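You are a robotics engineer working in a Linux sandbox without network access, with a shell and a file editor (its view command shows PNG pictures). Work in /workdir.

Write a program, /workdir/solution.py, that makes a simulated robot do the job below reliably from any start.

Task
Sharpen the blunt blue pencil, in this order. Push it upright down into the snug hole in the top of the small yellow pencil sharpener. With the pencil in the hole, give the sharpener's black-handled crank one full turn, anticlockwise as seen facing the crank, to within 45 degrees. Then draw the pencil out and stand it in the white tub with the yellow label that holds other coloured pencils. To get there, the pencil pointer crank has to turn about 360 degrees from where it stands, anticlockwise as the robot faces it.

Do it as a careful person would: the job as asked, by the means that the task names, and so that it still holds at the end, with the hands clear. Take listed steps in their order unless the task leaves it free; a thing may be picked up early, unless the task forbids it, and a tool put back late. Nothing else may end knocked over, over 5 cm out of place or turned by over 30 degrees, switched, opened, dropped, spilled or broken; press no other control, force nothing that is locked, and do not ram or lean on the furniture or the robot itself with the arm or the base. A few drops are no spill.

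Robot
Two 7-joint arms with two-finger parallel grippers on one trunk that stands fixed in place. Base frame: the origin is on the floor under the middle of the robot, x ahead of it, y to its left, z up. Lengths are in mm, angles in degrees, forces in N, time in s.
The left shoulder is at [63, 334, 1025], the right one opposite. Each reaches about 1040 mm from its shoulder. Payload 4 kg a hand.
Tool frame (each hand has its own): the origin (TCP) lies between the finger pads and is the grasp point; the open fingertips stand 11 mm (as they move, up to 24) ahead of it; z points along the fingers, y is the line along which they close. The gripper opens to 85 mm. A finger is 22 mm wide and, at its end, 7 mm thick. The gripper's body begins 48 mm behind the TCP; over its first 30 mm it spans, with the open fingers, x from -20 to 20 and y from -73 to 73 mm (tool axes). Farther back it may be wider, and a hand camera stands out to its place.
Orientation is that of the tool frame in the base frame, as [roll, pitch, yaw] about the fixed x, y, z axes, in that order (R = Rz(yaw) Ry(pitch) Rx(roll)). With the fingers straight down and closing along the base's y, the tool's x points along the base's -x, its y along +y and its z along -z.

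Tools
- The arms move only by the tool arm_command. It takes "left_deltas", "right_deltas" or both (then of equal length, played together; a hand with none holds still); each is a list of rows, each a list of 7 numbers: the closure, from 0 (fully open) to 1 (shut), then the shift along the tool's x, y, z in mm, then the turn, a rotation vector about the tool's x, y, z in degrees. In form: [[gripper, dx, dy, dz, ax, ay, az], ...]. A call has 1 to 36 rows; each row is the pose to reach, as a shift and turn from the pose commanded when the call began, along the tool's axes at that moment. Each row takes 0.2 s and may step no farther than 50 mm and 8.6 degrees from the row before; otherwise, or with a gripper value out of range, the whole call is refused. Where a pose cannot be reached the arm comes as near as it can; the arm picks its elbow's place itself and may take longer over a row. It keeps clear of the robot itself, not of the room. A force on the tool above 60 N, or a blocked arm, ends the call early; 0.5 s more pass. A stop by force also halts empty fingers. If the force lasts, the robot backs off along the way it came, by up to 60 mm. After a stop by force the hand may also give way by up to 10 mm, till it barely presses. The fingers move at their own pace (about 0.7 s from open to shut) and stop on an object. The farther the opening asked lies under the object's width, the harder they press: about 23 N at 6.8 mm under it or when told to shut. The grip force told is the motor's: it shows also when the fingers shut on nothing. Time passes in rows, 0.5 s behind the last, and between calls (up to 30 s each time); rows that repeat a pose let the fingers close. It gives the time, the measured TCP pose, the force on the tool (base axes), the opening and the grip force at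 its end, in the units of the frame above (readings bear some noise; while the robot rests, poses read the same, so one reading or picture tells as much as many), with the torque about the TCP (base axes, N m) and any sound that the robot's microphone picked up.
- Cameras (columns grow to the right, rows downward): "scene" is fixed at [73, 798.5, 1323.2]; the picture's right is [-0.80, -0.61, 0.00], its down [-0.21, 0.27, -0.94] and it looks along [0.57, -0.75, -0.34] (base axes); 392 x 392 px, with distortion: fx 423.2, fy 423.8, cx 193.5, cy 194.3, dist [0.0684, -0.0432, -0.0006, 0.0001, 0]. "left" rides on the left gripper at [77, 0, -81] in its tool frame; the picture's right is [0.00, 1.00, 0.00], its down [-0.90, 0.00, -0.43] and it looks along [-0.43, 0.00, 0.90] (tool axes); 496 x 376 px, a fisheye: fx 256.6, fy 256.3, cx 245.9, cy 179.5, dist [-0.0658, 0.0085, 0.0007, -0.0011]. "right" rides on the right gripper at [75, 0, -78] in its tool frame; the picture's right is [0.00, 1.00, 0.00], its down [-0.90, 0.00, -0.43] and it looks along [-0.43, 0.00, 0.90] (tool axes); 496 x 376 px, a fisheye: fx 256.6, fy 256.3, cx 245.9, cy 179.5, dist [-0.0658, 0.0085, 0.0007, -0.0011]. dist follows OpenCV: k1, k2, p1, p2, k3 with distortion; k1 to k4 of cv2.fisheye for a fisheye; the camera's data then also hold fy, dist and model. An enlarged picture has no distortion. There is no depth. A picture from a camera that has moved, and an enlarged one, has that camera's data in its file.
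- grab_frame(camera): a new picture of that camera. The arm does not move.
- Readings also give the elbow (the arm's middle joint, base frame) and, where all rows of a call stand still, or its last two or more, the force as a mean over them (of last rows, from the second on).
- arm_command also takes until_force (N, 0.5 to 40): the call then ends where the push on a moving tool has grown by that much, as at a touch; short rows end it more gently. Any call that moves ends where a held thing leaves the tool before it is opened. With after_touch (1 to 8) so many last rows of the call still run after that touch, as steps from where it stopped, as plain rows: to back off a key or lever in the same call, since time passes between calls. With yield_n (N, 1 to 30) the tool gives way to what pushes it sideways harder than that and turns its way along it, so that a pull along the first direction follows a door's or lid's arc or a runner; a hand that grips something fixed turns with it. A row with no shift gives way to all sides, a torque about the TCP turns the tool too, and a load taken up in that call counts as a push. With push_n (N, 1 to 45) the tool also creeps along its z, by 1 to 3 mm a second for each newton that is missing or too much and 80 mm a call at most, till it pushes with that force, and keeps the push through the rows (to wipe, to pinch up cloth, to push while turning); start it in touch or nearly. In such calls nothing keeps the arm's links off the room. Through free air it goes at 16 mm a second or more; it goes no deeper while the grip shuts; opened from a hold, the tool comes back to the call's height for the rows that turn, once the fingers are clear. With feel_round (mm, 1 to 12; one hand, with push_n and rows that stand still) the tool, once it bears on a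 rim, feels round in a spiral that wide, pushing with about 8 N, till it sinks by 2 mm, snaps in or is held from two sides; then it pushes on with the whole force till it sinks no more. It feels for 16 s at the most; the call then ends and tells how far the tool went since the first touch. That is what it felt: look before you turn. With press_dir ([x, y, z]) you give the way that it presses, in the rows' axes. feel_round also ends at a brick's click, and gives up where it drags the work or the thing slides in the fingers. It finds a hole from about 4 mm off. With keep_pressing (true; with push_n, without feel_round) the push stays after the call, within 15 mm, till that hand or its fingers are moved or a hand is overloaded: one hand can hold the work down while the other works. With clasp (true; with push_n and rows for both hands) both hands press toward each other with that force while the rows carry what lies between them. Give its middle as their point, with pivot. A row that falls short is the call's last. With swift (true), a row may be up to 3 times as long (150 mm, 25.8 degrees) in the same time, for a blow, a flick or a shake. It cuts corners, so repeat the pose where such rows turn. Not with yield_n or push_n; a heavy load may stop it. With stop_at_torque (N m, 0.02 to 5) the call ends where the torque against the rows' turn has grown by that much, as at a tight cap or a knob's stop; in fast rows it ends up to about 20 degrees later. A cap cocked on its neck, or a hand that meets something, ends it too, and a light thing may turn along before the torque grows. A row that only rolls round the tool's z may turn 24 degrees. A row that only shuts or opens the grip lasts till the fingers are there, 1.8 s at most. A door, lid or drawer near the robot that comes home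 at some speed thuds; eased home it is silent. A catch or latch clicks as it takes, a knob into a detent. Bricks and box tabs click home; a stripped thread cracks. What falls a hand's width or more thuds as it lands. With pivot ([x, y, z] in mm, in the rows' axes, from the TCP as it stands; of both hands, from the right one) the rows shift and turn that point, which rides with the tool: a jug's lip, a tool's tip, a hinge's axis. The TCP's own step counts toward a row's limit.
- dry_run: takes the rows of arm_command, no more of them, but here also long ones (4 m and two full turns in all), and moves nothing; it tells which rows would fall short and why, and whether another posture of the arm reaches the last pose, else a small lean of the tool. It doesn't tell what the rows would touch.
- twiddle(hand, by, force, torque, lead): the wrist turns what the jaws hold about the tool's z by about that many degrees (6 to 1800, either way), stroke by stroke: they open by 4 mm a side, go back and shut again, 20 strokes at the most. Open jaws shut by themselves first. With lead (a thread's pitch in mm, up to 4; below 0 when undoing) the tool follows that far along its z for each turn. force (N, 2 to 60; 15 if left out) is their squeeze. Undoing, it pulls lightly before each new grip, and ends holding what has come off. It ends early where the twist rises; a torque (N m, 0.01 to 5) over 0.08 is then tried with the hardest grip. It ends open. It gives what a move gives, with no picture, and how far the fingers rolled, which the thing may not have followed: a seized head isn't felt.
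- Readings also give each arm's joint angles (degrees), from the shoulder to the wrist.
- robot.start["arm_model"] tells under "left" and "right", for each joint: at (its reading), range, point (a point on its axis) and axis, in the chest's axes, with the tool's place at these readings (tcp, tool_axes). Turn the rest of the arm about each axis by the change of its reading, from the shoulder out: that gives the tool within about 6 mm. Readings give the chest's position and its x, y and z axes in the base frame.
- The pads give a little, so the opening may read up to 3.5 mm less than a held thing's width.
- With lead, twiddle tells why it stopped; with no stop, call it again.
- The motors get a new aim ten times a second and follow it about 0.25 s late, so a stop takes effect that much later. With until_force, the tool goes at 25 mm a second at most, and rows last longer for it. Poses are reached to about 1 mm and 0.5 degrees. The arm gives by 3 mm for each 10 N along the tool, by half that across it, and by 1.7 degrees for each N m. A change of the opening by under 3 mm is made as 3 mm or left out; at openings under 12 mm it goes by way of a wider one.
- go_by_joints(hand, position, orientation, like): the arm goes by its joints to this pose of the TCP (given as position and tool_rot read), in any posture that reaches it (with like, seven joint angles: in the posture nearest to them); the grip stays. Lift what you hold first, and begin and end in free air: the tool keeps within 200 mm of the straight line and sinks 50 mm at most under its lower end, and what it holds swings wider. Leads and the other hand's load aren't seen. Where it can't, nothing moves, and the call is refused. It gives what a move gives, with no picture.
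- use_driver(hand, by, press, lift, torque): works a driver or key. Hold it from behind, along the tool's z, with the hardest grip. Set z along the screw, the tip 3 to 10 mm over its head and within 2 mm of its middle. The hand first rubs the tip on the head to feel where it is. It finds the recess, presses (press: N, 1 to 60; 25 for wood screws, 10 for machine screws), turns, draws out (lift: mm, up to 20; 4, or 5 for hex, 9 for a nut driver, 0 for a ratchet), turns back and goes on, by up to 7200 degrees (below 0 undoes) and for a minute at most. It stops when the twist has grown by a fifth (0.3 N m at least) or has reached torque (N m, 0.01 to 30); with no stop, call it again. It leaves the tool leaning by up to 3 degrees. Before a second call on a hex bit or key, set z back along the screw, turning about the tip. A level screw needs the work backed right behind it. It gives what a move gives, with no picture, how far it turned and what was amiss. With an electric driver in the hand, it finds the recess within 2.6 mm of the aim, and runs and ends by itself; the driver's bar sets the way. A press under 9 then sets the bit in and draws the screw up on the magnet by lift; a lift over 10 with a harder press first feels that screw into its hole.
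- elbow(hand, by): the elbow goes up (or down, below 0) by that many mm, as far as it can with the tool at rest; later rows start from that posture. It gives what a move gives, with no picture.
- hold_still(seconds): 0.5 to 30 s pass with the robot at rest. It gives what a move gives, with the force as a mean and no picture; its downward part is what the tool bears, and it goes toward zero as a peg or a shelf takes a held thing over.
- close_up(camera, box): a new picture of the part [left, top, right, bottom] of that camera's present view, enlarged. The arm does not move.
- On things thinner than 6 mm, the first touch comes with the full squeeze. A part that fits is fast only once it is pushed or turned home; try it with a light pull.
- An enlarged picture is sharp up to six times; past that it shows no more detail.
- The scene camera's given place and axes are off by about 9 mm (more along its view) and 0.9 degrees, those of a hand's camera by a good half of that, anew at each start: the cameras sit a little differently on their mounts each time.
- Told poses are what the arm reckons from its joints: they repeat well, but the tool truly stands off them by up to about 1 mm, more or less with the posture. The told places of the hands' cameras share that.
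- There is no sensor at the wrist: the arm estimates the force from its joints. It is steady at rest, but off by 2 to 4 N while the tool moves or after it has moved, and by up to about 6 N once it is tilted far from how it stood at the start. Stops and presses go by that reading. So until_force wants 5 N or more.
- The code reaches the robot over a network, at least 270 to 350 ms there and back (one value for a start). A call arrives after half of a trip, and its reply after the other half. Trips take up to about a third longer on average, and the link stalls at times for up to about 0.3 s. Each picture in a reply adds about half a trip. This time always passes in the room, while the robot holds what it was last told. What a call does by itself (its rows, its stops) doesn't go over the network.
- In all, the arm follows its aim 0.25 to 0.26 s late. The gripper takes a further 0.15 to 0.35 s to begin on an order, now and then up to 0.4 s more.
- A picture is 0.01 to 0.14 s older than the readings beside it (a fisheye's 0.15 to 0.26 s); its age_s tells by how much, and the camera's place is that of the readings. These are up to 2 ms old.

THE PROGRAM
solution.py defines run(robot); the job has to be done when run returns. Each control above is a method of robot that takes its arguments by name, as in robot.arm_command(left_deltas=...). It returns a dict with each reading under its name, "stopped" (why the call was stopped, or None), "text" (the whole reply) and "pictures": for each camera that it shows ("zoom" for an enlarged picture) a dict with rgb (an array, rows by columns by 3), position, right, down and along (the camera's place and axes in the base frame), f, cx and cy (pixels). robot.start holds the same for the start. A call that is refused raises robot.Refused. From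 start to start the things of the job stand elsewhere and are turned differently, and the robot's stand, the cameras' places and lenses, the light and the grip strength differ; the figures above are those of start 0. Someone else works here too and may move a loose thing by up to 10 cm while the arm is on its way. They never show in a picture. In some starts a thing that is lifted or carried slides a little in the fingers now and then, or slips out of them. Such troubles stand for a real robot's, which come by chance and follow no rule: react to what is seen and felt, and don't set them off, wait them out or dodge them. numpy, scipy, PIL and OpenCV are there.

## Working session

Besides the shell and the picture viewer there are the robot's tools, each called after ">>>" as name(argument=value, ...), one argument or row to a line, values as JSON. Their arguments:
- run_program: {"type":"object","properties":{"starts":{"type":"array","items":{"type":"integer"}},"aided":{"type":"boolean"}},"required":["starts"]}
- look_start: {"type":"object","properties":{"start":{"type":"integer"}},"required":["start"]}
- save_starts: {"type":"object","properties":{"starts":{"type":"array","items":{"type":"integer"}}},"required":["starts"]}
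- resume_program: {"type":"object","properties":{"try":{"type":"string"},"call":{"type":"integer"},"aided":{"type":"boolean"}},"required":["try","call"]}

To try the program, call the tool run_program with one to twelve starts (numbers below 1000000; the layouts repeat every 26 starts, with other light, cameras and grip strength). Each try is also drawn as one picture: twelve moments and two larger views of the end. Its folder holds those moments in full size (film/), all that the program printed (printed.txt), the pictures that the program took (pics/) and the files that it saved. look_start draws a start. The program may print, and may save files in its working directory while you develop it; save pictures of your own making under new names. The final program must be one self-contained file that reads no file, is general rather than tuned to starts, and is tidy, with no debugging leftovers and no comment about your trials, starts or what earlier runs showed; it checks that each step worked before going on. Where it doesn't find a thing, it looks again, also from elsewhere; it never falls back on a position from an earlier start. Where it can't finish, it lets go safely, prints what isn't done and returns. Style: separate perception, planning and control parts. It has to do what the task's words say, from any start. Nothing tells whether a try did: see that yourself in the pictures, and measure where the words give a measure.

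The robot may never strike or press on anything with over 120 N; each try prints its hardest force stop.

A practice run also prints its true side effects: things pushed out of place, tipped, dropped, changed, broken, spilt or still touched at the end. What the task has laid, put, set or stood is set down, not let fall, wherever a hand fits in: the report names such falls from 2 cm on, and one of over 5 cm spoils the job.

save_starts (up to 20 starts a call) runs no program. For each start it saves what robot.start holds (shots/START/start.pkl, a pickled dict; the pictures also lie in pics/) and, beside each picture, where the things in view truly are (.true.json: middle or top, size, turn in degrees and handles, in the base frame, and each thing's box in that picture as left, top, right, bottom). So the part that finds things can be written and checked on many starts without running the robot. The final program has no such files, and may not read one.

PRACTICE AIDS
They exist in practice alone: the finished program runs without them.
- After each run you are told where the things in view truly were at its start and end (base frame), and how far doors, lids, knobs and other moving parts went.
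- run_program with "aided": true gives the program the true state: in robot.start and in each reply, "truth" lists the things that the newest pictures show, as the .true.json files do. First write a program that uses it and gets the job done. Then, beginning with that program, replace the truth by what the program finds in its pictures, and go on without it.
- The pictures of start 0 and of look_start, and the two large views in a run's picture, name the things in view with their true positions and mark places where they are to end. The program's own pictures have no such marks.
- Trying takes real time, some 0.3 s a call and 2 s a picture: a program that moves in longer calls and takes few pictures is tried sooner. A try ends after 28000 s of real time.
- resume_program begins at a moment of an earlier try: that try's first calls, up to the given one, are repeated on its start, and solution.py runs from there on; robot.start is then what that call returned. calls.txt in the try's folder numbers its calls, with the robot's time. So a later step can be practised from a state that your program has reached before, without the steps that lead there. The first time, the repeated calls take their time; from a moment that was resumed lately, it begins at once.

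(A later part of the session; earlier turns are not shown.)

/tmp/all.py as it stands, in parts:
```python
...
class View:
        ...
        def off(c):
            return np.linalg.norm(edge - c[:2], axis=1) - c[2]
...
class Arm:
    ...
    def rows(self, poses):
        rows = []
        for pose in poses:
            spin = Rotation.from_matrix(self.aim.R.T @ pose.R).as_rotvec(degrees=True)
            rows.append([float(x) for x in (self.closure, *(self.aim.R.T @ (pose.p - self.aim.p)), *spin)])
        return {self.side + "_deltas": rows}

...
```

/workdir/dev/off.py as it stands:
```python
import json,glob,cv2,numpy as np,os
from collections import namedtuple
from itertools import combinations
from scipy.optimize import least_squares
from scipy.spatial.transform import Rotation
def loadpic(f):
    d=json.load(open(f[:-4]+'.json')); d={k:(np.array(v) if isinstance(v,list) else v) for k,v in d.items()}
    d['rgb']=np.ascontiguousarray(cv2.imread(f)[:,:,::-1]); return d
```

View /tmp/m.png

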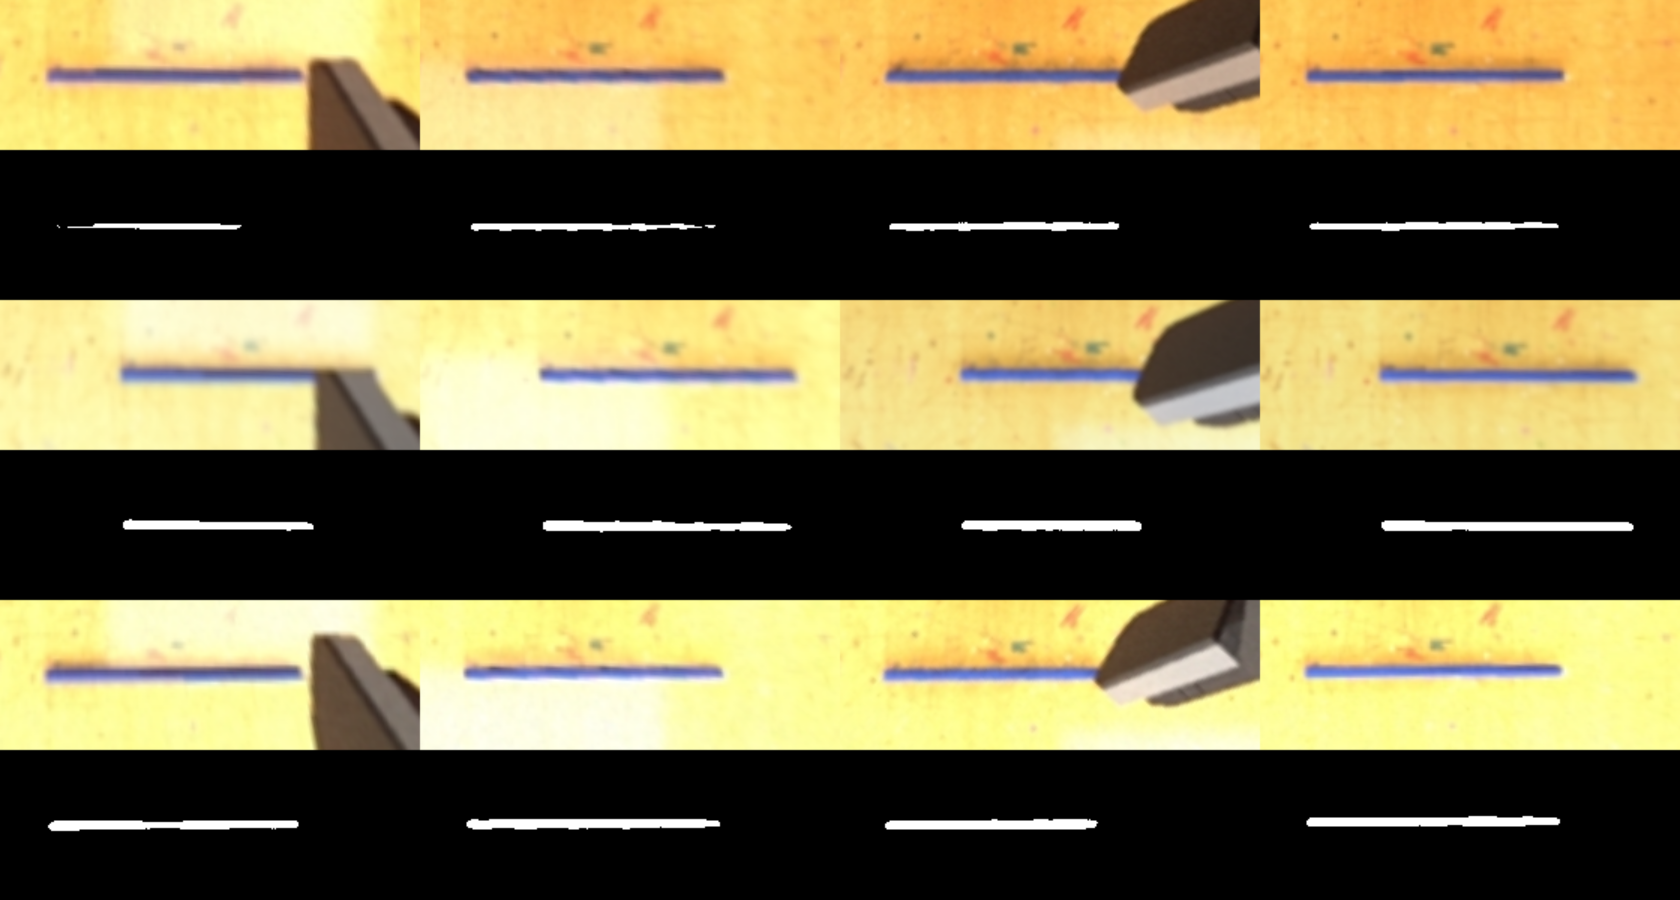

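```bash
cd /workdir && cat > dev/t11.py <<'EOF'
exec(open('dev/off.py').read())
ims=[];rows=[]
for st in sorted(os.listdir('shots'),key=int):
    for s in('left','right'):
        f=glob.glob(f'shots/{st}/**/*{s}.png',recursive=True)[0]; rgb=loadpic(f)['rgb'].astype(float)
        body=rgb[362:374,200:290].reshape(-1,3).mean(0)
        top=rgb[150:250,180:310].reshape(-1,3); 
        rows.append((st,s,body,np.median(top,0))); ims.append(cv2.resize(rgb[...,::-1].astype(np.uint8),(186,141),interpolation=cv2.INTER_AREA))
for st,s,b,t in rows[:52]:
    print(st,s[0],b.round().astype(int),'%.2f %.2f'%(b[0]/b[2],b[1]/b[2]),'| floor %.2f %.2f %d'%(t[0]/t[2],t[1]/t[2],t[1]),end='\n' if s=='right' else '   ')
while len(ims)%10: ims.append(ims[0]*0)
cv2.imwrite('/tmp/m.jpg',np.vstack([np.hstack(ims[i:i+10]) for i in range(0,len(ims),10)]))
EOF
python3 dev/t11.py
```

```text
0 l [47 41 34] 1.35 1.18 | floor 2.20 1.80 203   0 r [39 34 29] 1.37 1.19 | floor 2.09 1.69 161
1 l [30 27 24] 1.25 1.13 | floor 2.41 1.98 186   1 r [40 35 30] 1.31 1.15 | floor 2.21 1.95 224
2 l [48 41 36] 1.34 1.15 | floor 1.20 1.13 144   2 r [42 38 33] 1.28 1.15 | floor 1.70 1.65 247
3 l [68 60 51] 1.32 1.18 | floor 1.19 1.12 161   3 r [40 39 35] 1.13 1.09 | floor 1.48 1.48 236
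4 l [46 40 35] 1.32 1.17 | floor 1.85 1.83 251   4 r [40 37 33] 1.23 1.12 | floor 2.03 1.78 199
5 l [90 83 71] 1.27 1.16 | floor 1.24 1.16 156   5 r [47 46 42] 1.10 1.10 | floor 1.55 1.53 243
6 l [37 28 21] 1.79 1.35 | floor 2.95 2.05 164   6 r [125 104  87] 1.44 1.19 | floor 2.36 1.94 200
7 l [37 35 32] 1.16 1.11 | floor 2.25 1.89 193   7 r [153 143 128] 1.20 1.12 | floor 2.16 1.77 196
8 l [221 194 136] 1.63 1.43 | floor 2.72 2.12 189   8 r [26 23 18] 1.41 1.25 | floor 2.56 2.06 161
9 l [48 43 38] 1.24 1.12 | floor 1.54 1.53 251   9 r [49 47 44] 1.12 1.07 | floor 1.36 1.35 254
10 l [44 44 42] 1.04 1.05 | floor 1.68 1.59 239   10 r [52 48 45] 1.17 1.07 | floor 1.65 1.37 182
11 l [37 32 27] 1.37 1.20 | floor 2.27 1.88 203   11 r [44 41 35] 1.23 1.15 | floor 1.45 1.44 254
12 l [43 38 33] 1.30 1.14 | floor 2.10 1.81 204   12 r [51 52 47] 1.08 1.09 | floor 1.49 1.49 254
13 l [43 39 36] 1.19 1.10 | floor 1.18 1.11 144   13 r [40 37 32] 1.23 1.14 | floor 1.75 1.64 227
14 l [29 27 24] 1.19 1.12 | floor 2.50 2.00 172   14 r [26 26 22] 1.20 1.19 | floor 2.49 2.07 170
15 l [130 120  98] 1.33 1.23 | floor 2.07 1.78 217   15 r [42 41 38] 1.12 1.08 | floor 1.84 1.66 227
16 l [41 36 31] 1.30 1.15 | floor 2.22 1.86 207   16 r [164 141 117] 1.40 1.21 | floor 2.34 1.94 196
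17 l [170 148 120] 1.42 1.24 | floor 2.00 1.78 226   17 r [43 41 36] 1.19 1.12 | floor 1.30 1.36 251
18 l [39 37 32] 1.21 1.13 | floor 2.18 1.86 214   18 r [46 44 40] 1.13 1.08 | floor 1.87 1.77 239
19 l [250 231 185] 1.35 1.25 | floor 2.46 2.04 210   19 r [43 39 31] 1.37 1.24 | floor 2.12 1.78 210
20 l [44 39 32] 1.36 1.20 | floor 1.95 1.52 178   20 r [203 183 163] 1.25 1.12 | floor 1.99 1.74 207
21 l [41 35 29] 1.44 1.22 | floor 1.98 1.78 229   21 r [146 114  89] 1.65 1.29 | floor 2.23 1.84 204
22 l [48 43 37] 1.29 1.16 | floor 2.31 2.01 221   22 r [31 29 25] 1.22 1.13 | floor 2.17 1.89 195
23 l [50 47 45] 1.12 1.05 | floor 1.95 1.64 211   23 r [43 40 37] 1.17 1.08 | floor 1.74 1.61 235
24 l [88 81 68] 1.29 1.18 | floor 2.03 1.75 205   24 r [37 35 30] 1.22 1.14 | floor 1.89 1.68 217
25 l [45 42 36] 1.27 1.16 | floor 2.37 2.08 223   25 r [33 32 27] 1.25 1.18 | floor 2.44 2.07 213
```

View /tmp/m.jpg

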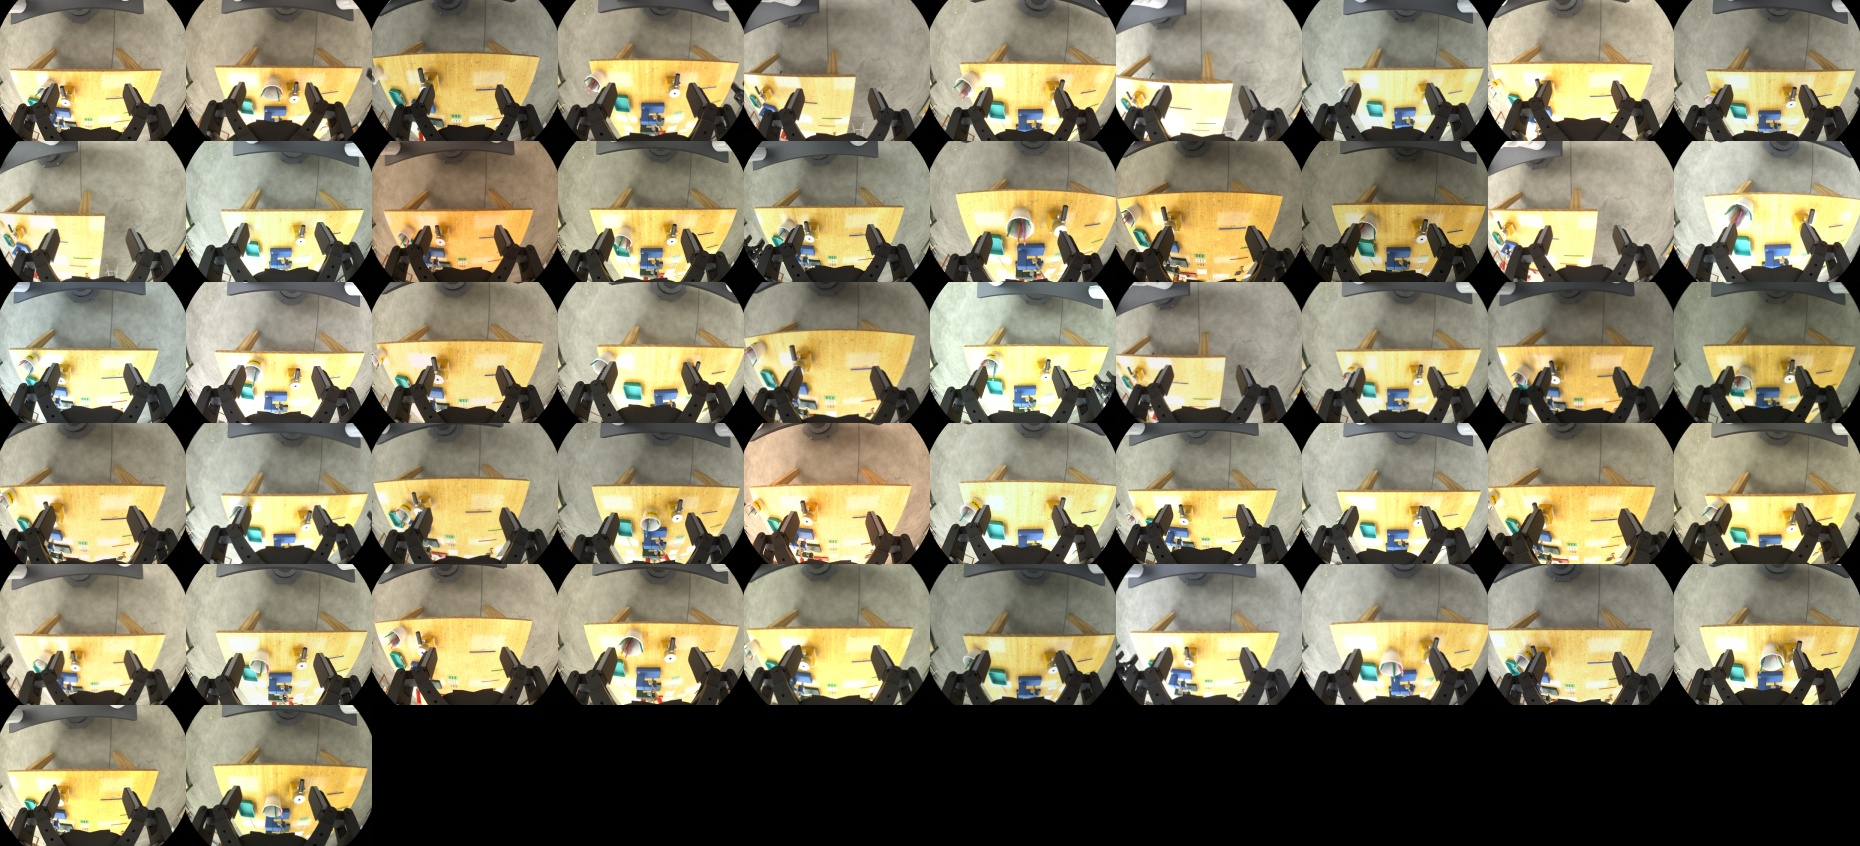

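```bash
cd /workdir && wc -l dev/p_*.py && cat dev/build.sh && cat dev/p_const.py dev/p_geom.py dev/p_view.py dev/p_cal.py
```

```text
   45 dev/p_cal.py
   34 dev/p_const.py
  147 dev/p_ctl.py
  315 dev/p_find.py
   67 dev/p_geom.py
  342 dev/p_job.py
   77 dev/p_kin.py
  240 dev/p_plan.py
   44 dev/p_view.py
 1311 total
#!/bin/bash
# build.sh [final]
cd /workdir/dev
cat p_const.py p_geom.py p_view.py p_cal.py p_find.py p_kin.py p_plan.py p_ctl.py p_job.py > /tmp/all.py
if [ "$1" = final ]; then grep -v '# DBG$' /tmp/all.py > ../solution.py; else cat /tmp/all.py dbg.py > ../solution.py; fi
python3 -m py_compile ../solution.py && wc -l ../solution.py
"""Sharpen the blue pencil in the crank sharpener and stand it in the pencil tub.

One hand picks the pencil up and lowers it into the hole while the other hand's camera guides it. The right hand then
turns the crank, takes the pencil by its top and leans it on the tub's rim where no other pencil does.
Lengths are in mm and angles in degrees, in the robot's base frame.
"""
from collections import namedtuple
from functools import lru_cache, partial
from itertools import combinations, groupby, product

import cv2
import numpy as np
from scipy.optimize import least_squares
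from scipy.spatial.transform import Rotation

# The things' own sizes.
PENCIL_LENGTH, PENCIL_WIDTH = 170.0, 7.5
TURRET_HEIGHT, TURRET_RADIUS, HOLE_RADIUS, HOLE_DEPTH = 125.0, 30.0, 6.3, 40.0
BODY_HEIGHT, BODY_RADIUS = 92.0, 55.0
CRANK_RADIUS, AXLE_UNDER_TOP = 45.0, 50.0
HANDLE_WIDTH, HANDLE_SPAN = 20.5, (62.0, 118.0)    # the span is counted from the turret's axis
TUB_HEIGHT, TUB_RADIUS, TUB_FLOOR = 115.0, 57.0, 4.0

# The hand.
MAX_ROWS, FULL_OPENING = 36, 85.0
FINGERTIP = 24.0                                   # ahead of the TCP, with the fingers nearly shut
PINCH = 21.3                                       # ahead of the TCP, the axis of a pencil that is picked up
LOOSE_GRIP = 26.0                                  # the opening in which the crank's handle turns freely


class Trouble(Exception):
    """A step did not work."""


# ---------------------------------------------------------------- geometry

UP = np.array([0.0, 0.0, 1.0])
Pose = namedtuple("Pose", "p R")
Rod = namedtuple("Rod", "a b")


def unit(v):
    v = np.asarray(v, float)
    return v / np.linalg.norm(v, axis=-1, keepdims=True)


def turn(axis, degrees):
    return Rotation.from_rotvec(unit(axis) * np.radians(degrees)).as_matrix()


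def turn_between(a, b):
    """The smallest rotation that takes direction a to direction b."""
    return Rotation.align_vectors([b], [a])[0].as_matrix()


def angle_of(R):
    return np.degrees(Rotation.from_matrix(R).magnitude())


def level(heading):
    return np.array([np.cos(np.radians(heading)), np.sin(np.radians(heading)), 0.0])


def heading_of(v):
    return np.degrees(np.arctan2(v[1], v[0]))


def wrap(degrees):
    return (degrees + 180.0) % 360.0 - 180.0


def hand_axes(heading, tilt, roll=0.0):
    """Tool axes with the fingers tilted from straight down toward a heading; at roll 0 the camera is on top."""
    return turn(UP, heading) @ turn([0, 1, 0], -tilt) @ np.diag([1.0, -1.0, -1.0]) @ turn(UP, roll)


def shifted(pose, by):
    return Pose(pose.p + by, pose.R)


def backed(pose, by):
    return shifted(pose, -by * pose.R[:, 2])


def swung(pose, R, about):
    return Pose(about + R @ (pose.p - about), R @ pose.R)


def between(a, b, t):
    spin = Rotation.from_matrix(a.R.T @ b.R).as_rotvec()
    return Pose(a.p + t * (b.p - a.p), a.R @ Rotation.from_rotvec(t * spin).as_matrix())


def in_tool(rod, pose):
    return Rod(*[pose.R.T @ (end - pose.p) for end in rod])


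def in_room(rod, pose):
    return Rod(*[pose.p + pose.R @ end for end in rod])


# ---------------------------------------------------------------- perception

class View:
    """A picture with its camera's model. `mount` corrects the told camera pose: mm and degrees in camera axes."""

    def __init__(self, picture, mount=np.zeros(6)):
        self.picture = picture
        self.rgb = picture["rgb"]
        told = np.column_stack([picture["right"], picture["down"], picture["along"]])
        self.R = told @ Rotation.from_rotvec(mount[3:], degrees=True).as_matrix()
        self.eye = picture["position"] + told @ mount[:3]
        self.focus = np.array([picture["f"], picture.get("fy", picture["f"])])
        self.middle = np.array([picture["cx"], picture["cy"]])
        self.fisheye = picture["dist"] if picture.get("model") == "fisheye" else None

    def bend(self, angle):
        return angle * np.polyval([*self.fisheye[::-1], 1.0], angle ** 2)

    def pixels(self, points):
        local = (np.asarray(points) - self.eye) @ self.R
        if self.fisheye is None:
            return self.middle + self.focus * local[..., :2] / np.maximum(local[..., 2:], 1e-6)
        off = np.linalg.norm(local[..., :2], axis=-1, keepdims=True) + 1e-9
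        angle = np.minimum(np.arctan2(off, local[..., 2:]), 1.35)
        return self.middle + self.focus * local[..., :2] / off * self.bend(angle)

    def rays(self, pixels):
        flat = (np.asarray(pixels) - self.middle) / self.focus
        if self.fisheye is not None:
            off = np.linalg.norm(flat, axis=-1, keepdims=True) + 1e-9
            angles = np.linspace(0, 1.35, 1000)
            flat = flat / off * np.tan(np.interp(off, self.bend(angles), angles))
        return unit(np.concatenate([flat, np.ones_like(flat[..., :1])], axis=-1) @ self.R.T)

    def onto(self, pixels, height):
        rays = self.rays(pixels)
        return self.eye + rays * (height - self.eye[2]) / rays[..., 2:]

    def colours(self, points):
        """The colour seen toward each of a 2-D array of points; black outside the picture."""
        at = self.pixels(points).astype(np.float32)
        return cv2.remap(self.rgb.astype(np.float32), at, None, cv2.INTER_LINEAR)


def matched_spots(views):
    """For each pair of views, the pixels in both that show the same spots. On wood, blue is the last to glare."""
    sift = cv2.SIFT_create(contrastThreshold=0.01, enable_precise_upscale=True)
    found = []
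    for view in views:
        grey = cv2.cvtColor(view.rgb, cv2.COLOR_RGB2GRAY)
        bright = cv2.erode((cv2.blur(grey, (5, 5)) > 70).astype(np.uint8), np.ones((7, 7)))
        found.append(sift.detectAndCompute(view.rgb[..., 2].copy(), bright))
    pairs = []
    for i, j in combinations(range(len(views)), 2):
        (keys_i, looks_i), (keys_j, looks_j) = found[i], found[j]
        if min(len(keys_i), len(keys_j)) < 2:
            continue
        good = [a for a, b in cv2.BFMatcher().knnMatch(looks_i, looks_j, k=2) if a.distance < 0.85 * b.distance]
        if good:
            pairs.append((i, j, np.array([keys_i[m.queryIdx].pt for m in good]),
                          np.array([keys_j[m.trainIdx].pt for m in good])))
    return pairs


def calibrate(views):
    """The camera's mount error and the table's height that make the views agree on the table's marks."""
    pairs = matched_spots(views)
    if not pairs:
        raise Trouble("the camera shows no marks on the table")

    def gaps(x):
        seen = [View(view.picture, x[:6]) for view in views]
        return np.vstack([seen[j].pixels(seen[i].onto(a, x[6])) - b for i, j, a, b in pairs])

    def size(x):
        return np.linalg.norm(gaps(x), axis=1)

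    guesses = [np.r_[np.zeros(6), z] for z in np.arange(500.0, views[0].eye[2] - 150, 4.0)]
    x = max(guesses, key=lambda guess: np.exp(-(size(guess) / 10) ** 2).sum())
    for limit in (20.0, 6.0, 2.5, 1.5):
        keep = size(x) < limit
        if keep.sum() < 30:
            raise Trouble("the camera shows too few marks on the table")
        x = least_squares(lambda y: np.r_[gaps(y)[keep].ravel(), y[:3] / 10, y[3:6]], x,
                          loss="soft_l1", f_scale=limit / 4).x
    DBG('cal',x.round(2),keep.sum(),len(keep),np.median(size(x)[keep]).round(2),[len(p[2]) for p in pairs])  # DBG
    return x[:6], x[6]
```

```bash
cd /workdir && cat dev/p_find.py
```

```text
Spot = namedtuple("Spot", "score at")              # a score from 1 on is a find
Sighting = namedtuple("Sighting", "eye a b")
Crank = namedtuple("Crank", "hub axis angle")      # the axis points at whoever faces the crank
Tub = namedtuple("Tub", "mouth taken blue")        # the headings in which pencils lean; how many of them show blue


def is_blue(rgb):
    return rgb[..., 2] - rgb[..., :2].max(axis=-1) > 0.14 * rgb[..., 2] + 4


def is_black(rgb):
    return (rgb[..., 0] < 125) & (rgb[..., 0] - rgb[..., 2] < 12 + 0.2 * rgb[..., 0]) & (rgb.max(axis=-1) > 0)


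def is_pale(rgb):
    return (rgb.min(axis=-1) > 0.66 * rgb.max(axis=-1)) & (rgb.max(axis=-1) > 50)


def is_coloured(rgb):
    """Whether a colour stands out from the picture's usual one."""
    shares = rgb / (rgb.sum(axis=-1, keepdims=True) + 1)
    return (np.linalg.norm(shares - np.median(shares, axis=(0, 1)), axis=-1) > 0.1) & (rgb.max(axis=-1) > 35)


def plane_grid(view, height, pitch):
    """Points on a level plane around the spot under the camera."""
    reach = min(1.3 * (view.eye[2] - height), 520.0)
    x, y = np.meshgrid(*[np.arange(-reach, reach, pitch) + view.eye[k] for k in (0, 1)], indexing="ij")
    return np.dstack([x, y, np.full_like(x, height)])


def polar_grid(centre, radii, count):
    spokes = np.array([level(h) for h in np.arange(count) * 360 / count])
    return centre + spokes[:, None] * np.asarray(radii)[None, :, None]


def seen_at(image, offset):
    """For each pixel, the image's value that far from it."""
    shift = np.array([[1, 0, -offset[1]], [0, 1, -offset[0]]])
    return cv2.warpAffine(image, shift, image.shape[::-1])


def rim_votes(image, radius, step):
    """For each pixel, how much of a circle around it is brighter inside than outside: from -1 to 1."""
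    slope_x, slope_y = np.gradient(np.log(cv2.GaussianBlur(image, (0, 0), 1.0) + 30) / step)
    votes = []
    for x, y, _ in map(level, range(0, 360, 10)):
        fall = np.clip(-slope_x * x - slope_y * y, -1, 1) - np.clip(abs(slope_x * y - slope_y * x) - 1, 0, 1) / 2
        votes.append(seen_at(fall, (radius * x, radius * y)))
    return np.mean(votes, axis=0)


def ring_votes(rgb, radius, gap):
    """For each pixel, how much of a circle around it is white, and brighter than its outside and its middle."""
    blue, pale = np.log(cv2.GaussianBlur(rgb[..., 2], (0, 0), 0.7) + 30), is_pale(rgb).astype(np.float32)
    middle, votes = mean_within(blue, 0.6 * radius), []
    for spoke in map(level, range(0, 360, 8)):
        inside, on, outside = (seen_at(blue, r * spoke) for r in (radius - gap, radius, radius + gap))
        contrast = on - np.max([inside - 0.06, middle, outside], axis=0)
        votes.append(np.clip(contrast / 0.08, -0.5, 1) * seen_at(pale, radius * spoke))
    return np.mean(votes, axis=0)


def disc(radius):
    return cv2.getStructuringElement(cv2.MORPH_ELLIPSE, (2 * int(radius) + 1,) * 2)


def mean_within(image, radius):
    return cv2.filter2D(image.astype(np.float32), -1, disc(radius) / disc(radius).sum())


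def spot_turret(view, table):
    """The best match for a pale disc with a dark hole, at the height of the sharpener's top."""
    grid = plane_grid(view, table + TURRET_HEIGHT, 1.0)
    rgb = view.colours(grid)
    hole, top = -rim_votes(rgb[..., 2], HOLE_RADIUS, 0.1), rim_votes(rgb[..., 2], TURRET_RADIUS, 0.04)
    score = np.maximum(hole, 0) * cv2.dilate(top, np.ones((5, 5))) * mean_within(is_pale(rgb), 20)
    return Spot(score.max() / 0.5, grid.reshape(-1, 3)[score.argmax()])


def spot_tub(view, table):
    """The best match for a white rim around a pale inside, at the height of the tub's mouth."""
    pitch = 1.5
    grid = plane_grid(view, table + TUB_HEIGHT, pitch)
    rgb = view.colours(grid)
    radius = (TUB_RADIUS - 2) / pitch
    score = ring_votes(rgb, radius, 6 / pitch) * mean_within(is_pale(rgb), 0.9 * radius)
    return Spot(score.max() / 0.33, grid.reshape(-1, 3)[score.argmax()])


def best_spot(spot, views, table):
    """Where the best of the views spots the thing; None if none of them does."""
    best = max((spot(view, table) for view in views), key=lambda found: found.score)
    DBG('spot', spot.__name__, best.score, best.at)  # DBG
    return best.at if best.score >= 1 else None


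def fit_circle(view, centre, radius, slack, bright_inside):
    """The centre of a level circular edge near the guess, at the guess's height; None if there is no such edge."""
    for reach in (slack, radius / 8 + 0.5):
        radii = np.linspace(radius - reach, radius + reach, 61)
        grid = polar_grid(centre, radii, 90)
        blue = cv2.GaussianBlur(view.colours(grid)[..., 2], (0, 0), sigmaX=1.5, sigmaY=0.1)
        fall = np.gradient(blue, axis=1) * (-1 if bright_inside else 1)
        edge = grid[np.arange(90), np.argmax(fall, axis=1), :2]

        def off(c):
            return np.linalg.norm(edge - c[:2], axis=1) - c[2]
        fit = least_squares(lambda c: np.r_[off(c), c[2] - radius], [*centre[:2], radius], loss="soft_l1", f_scale=0.3).x
        fit = least_squares(off, fit, loss="cauchy", f_scale=0.1 + radius / 100).x
        centre = np.array([fit[0], fit[1], centre[2]])
    on_circle = np.mean(np.abs(off(fit)) < 0.25 + radius / 50)
    DBG('circle', centre, fit[2], on_circle)  # DBG
    return centre if on_circle > 0.55 and abs(fit[2] / radius - 1) < 0.12 else None


def find_hole(view, guess):
    """The middle of the sharpener's hole as this view shows it, at the height of the guess."""
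    top = fit_circle(view, guess, TURRET_RADIUS, 9.0, True)
    return fit_circle(view, guess, HOLE_RADIUS, 4.5, False) if top is None else top


def meeting_point(eyes, targets):
    """The point nearest to the rays from the eyes through the targets."""
    across = [np.eye(3) - np.outer(d, d) for d in unit(np.array(targets) - eyes)]
    return np.linalg.solve(sum(across), sum(A @ eye for A, eye in zip(across, eyes)))


def hole_from(views, guess):
    """The hole's mouth, from views from different sides; None unless two of them show it."""
    seen = [(view.eye, find_hole(view, guess)) for view in views]
    seen = [(eye, hole) for eye, hole in seen if hole is not None]
    return meeting_point(*map(np.array, zip(*seen))) if len(seen) > 1 else None


def sight_rod(view, guess, width, belongs, slack):
    """Finds a rod within `slack` of the guess. Gives the ends of its middle line, at about the guess's distance."""
    along = unit(guess.b - guess.a)
    across = unit(np.cross(along, guess.a - view.eye))
    s, t = np.arange(0, np.linalg.norm(guess.b - guess.a), 0.5), np.arange(-slack - width, slack + width, 0.1)
    mask = belongs(view.colours(guess.a + s[:, None, None] * along + t[None, :, None] * across))
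    mask = cv2.morphologyEx(mask.astype(np.uint8), cv2.MORPH_CLOSE, np.ones((1, 11)))
    flips = np.diff(np.pad(mask.astype(int), ((0, 0), (1, 1))), axis=1)
    (row, first), (_, last) = np.nonzero(flips == 1), np.nonzero(flips == -1)
    fits = np.abs((last - first) * 0.1 / width - 1) < 0.3
    x, y = s[row[fits]], (t[first[fits]] + t[last[fits] - 1]) / 2
    if len(x) < 40:
        return None
    picks = np.linspace(0, len(x) - 1, 24).astype(int)
    lines = [np.polyfit(x[[i, j]], y[[i, j]], 1) for i, j in combinations(picks, 2) if x[j] - x[i] > 8]
    for _ in range(2):
        line = max(lines, key=lambda c: np.sum(np.abs(np.polyval(c, x) - y) < 0.45), default=[0, np.inf])
        good = np.abs(np.polyval(line, x) - y) < 0.45
        if good.sum() < 40:
            return None
        lines = [np.polyfit(x[good], y[good], 1)]
    line = lines[0]
    on_line = mask[np.arange(len(s)), np.clip(np.searchsorted(t, np.polyval(line, s)), 0, len(t) - 1)] > 0
    seen = s[on_line & (s > x[good].min() - 4) & (s < x[good].max() + 4)]
    DBG('rod', good.sum(), len(x), line.round(3), seen.min(), seen.max(), np.median((last-first)[fits][good])*.1)  # DBG
    return Sighting(view.eye, *[guess.a + e * along + np.polyval(line, e) * across for e in (seen.min(), seen.max())])


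def normal_of(sighting):
    return unit(np.cross(sighting.a - sighting.eye, sighting.b - sighting.eye))


def differ(first, second):
    """Whether two sightings are from sides far enough apart to tell the rod's distance."""
    return abs(normal_of(first) @ normal_of(second)) < 0.97


def rod_from(sightings, width):
    """The rod that sightings from different sides agree on; each end is the farthest out that one of them saw."""
    normals = np.array([normal_of(s) for s in sightings])
    along = np.linalg.svd(normals)[2][-1]
    along *= np.sign(along @ (sightings[0].b - sightings[0].a))
    base = np.linalg.lstsq(np.vstack([normals, along]), [n @ s.eye for n, s in zip(normals, sightings)]
                           + [along @ sightings[0].a], rcond=None)[0]

    def station(eye, point, inward):
        ray = unit(point - eye)
        end_face = width / 2 * abs(ray @ along) / np.linalg.norm(np.cross(ray, along))
        return (meeting_point(np.array([base, eye]), [base + along, point]) - base) @ along + inward * end_face
    ends = [(s.eye, end) for s in sightings for end in (s.a, s.b)]
    return Rod(base + along * min(station(*end, 1) for end in ends), base + along * max(station(*end, -1) for end in ends))


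def handle_point(crank, angle, out=np.mean(HANDLE_SPAN)):
    """The point of the handle's axis that lies `out` from the turret's axis, at a crank angle counted from the top."""
    return crank.hub + out * crank.axis + CRANK_RADIUS * turn(crank.axis, angle) @ UP


def find_crank(views, hole):
    """The crank's axis and angle, from views of its black handle from different sides."""
    hub = hole - AXLE_UNDER_TOP * UP
    guesses = [Crank(hub, -level(heading), angle) for heading in range(-60, 61, 3) for angle in range(-180, 180, 6)]
    outs = np.linspace(HANDLE_SPAN[0] + 6, HANDLE_SPAN[1] - 6, 6)
    axes = np.array([crank.axis for crank in guesses])[:, None]
    cores = np.array([handle_point(crank, crank.angle, 0) for crank in guesses])[:, None] + outs[:, None] * axes
    score = 0
    for view in views:
        across = unit(np.cross(axes, cores - view.eye))
        for offset, weight in ((-16, -1), (-8, 1), (0, 1), (8, 1), (16, -1)):
            score = score + weight * is_black(view.colours(cores + offset * across)).mean(axis=1)
    rough = guesses[np.argmax(score)]
    DBG('crank rough', rough.angle, score.max())  # DBG
    guess = Rod(*[handle_point(rough, rough.angle, out) for out in HANDLE_SPAN])
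    sightings = [s for s in (sight_rod(view, guess, HANDLE_WIDTH, is_black, 10.0) for view in views) if s]
    if not any(differ(*pair) for pair in combinations(sightings, 2)):
        return None

    def misfit(x):
        crank = Crank(hub, -level(x[0]), x[1])
        return [normal_of(s) @ (handle_point(crank, x[1], out) - s.eye) for s in sightings for out in HANDLE_SPAN]
    fit = least_squares(misfit, [heading_of(-rough.axis), rough.angle], loss="soft_l1")
    DBG('crank', fit.x, fit.fun)  # DBG
    return Crank(hub, -level(fit.x[0]), fit.x[1]) if np.abs(fit.fun).max() < 4 else None


def blue_streaks(view, table):
    """Sightings of all that is blue, straight and about as thin as the pencil."""
    grid = plane_grid(view, table + PENCIL_WIDTH / 2, 1.0)
    blue = is_blue(view.colours(grid)).astype(np.uint8)
    blue[cv2.dilate(cv2.erode(blue, disc(8)), disc(12)) > 0] = 0
    _, labels, stats, _ = cv2.connectedComponentsWithStats(blue)
    streaks = []
    for k in np.flatnonzero(stats[1:, cv2.CC_STAT_AREA] > 250) + 1:
        points = grid[labels == k]
        middle = points.mean(axis=0)
        along, across, _ = np.linalg.svd(points - middle, full_matrices=False)[2]
        low, high = np.percentile((points - middle) @ along, [0.3, 99.7])
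        if high - low > 50 and 1.4 < np.std((points - middle) @ across) < 4:
            streaks.append(Sighting(view.eye, middle + low * along, middle + high * along))
    return streaks


def find_loose_pencil(views, table):
    """The pencil, if two of the views agree that it lies on the table or leans with one end on it."""
    found = []
    for pair in combinations([streak for view in views for streak in blue_streaks(view, table)], 2):
        if not differ(*pair) or pair[0].eye is pair[1].eye:
            continue
        rod = rod_from(pair, 0.0)
        low, high = sorted(end[2] - table - PENCIL_WIDTH / 2 for end in rod)
        if high < 15:
            longer = max(pair, key=lambda s: np.linalg.norm(s.b - s.a))
            rod = Rod(longer.a, longer.b)
        misfit = max(abs(np.linalg.norm(rod.b - rod.a) - PENCIL_LENGTH), abs(low))
        if misfit < 14:
            found.append((misfit, rod))
    if not found:
        return None
    a, b = min(found, key=lambda option: option[0])[1]
    half = PENCIL_LENGTH / 2 * unit(b - a)
    return Rod((a + b) / 2 - half, (a + b) / 2 + half)


def tip_first(rod, before):
    """The pencil's ends look alike: the tip is told by where it was before, or else taken to be the nearer end."""
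    if rod is None:
        return None
    before = np.array(before) if before else np.array([(0, 0, 0), (rod.a + rod.b) / 2])
    return min(rod, Rod(rod.b, rod.a), key=lambda ends: np.linalg.norm(ends - before, axis=1).sum())


def sight_again(view, rod):
    """The pencil, set across to where a nearer view shows it; None if it is no longer there."""
    seen = sight_rod(view, rod, PENCIL_WIDTH, is_blue, 10.0)
    if seen is None or np.linalg.norm(np.cross(unit(seen.b - seen.a), unit(rod.b - rod.a))) > 0.1:
        return None
    across = normal_of(seen)
    return Rod(*[end - across * (across @ (end - seen.a)) for end in rod])


def pinched_pencil(view, pose, rod):
    """The pencil in tool axes, checked by the end that juts out on the camera's side; None if that end is amiss."""
    held = Rod(*[end * [1, 0, 1] for end in in_tool(rod, pose)])
    inner, outer = sorted(held, key=lambda end: end[0])
    along = unit(outer - inner)
    stub = (outer[0] - 16) / along[0]
    guess = in_room(Rod(outer - stub * along, outer + 30 * along), pose)
    seen = sight_rod(view, guess, PENCIL_WIDTH, is_blue, 8.0)
    slid = np.linalg.norm(seen.b - guess.a) - stub if seen else 0.0 if stub < 30 else np.inf
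    return Rod(held.a + slid * along, held.b + slid * along) if abs(slid) < 12 else None


def find_standing_pencil(views, hole):
    """What juts out of the hole of the pencil; None if it does not stand there."""
    guess = Rod(hole + 4 * UP, hole + PENCIL_LENGTH * UP)
    sightings = [sight_rod(view, guess, PENCIL_WIDTH, is_blue, 25.0) for view in views]
    rod = rod_from(sightings, PENCIL_WIDTH) if all(sightings) else None
    return rod if rod and np.linalg.norm(rod.a - hole) < 25 else None


def find_tub(view, guess):
    """The tub's mouth and the pencils in it, from right above; None if that is no tub with pencils."""
    mouth = fit_circle(view, guess, TUB_RADIUS, 8.0, True)
    if mouth is None:
        return None
    rgb = view.colours(polar_grid(mouth, np.arange(30.0, TUB_RADIUS - 7), 120))
    taken, blue = (3.0 * np.flatnonzero(mask.mean(axis=1) > 0.35) for mask in (is_coloured(rgb), is_blue(rgb)))
    DBG('tub', mouth, taken, blue)  # DBG
    return Tub(mouth, taken, len(blue)) if 0 < len(taken) < 70 else None


def anchored(view, hole):
    """The view, shifted so that it shows the sharpener's hole just where that is known to be."""
    seen = find_hole(view, hole)
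    if seen is None:
        return None
    view.eye = view.eye + hole - seen
    return view
```

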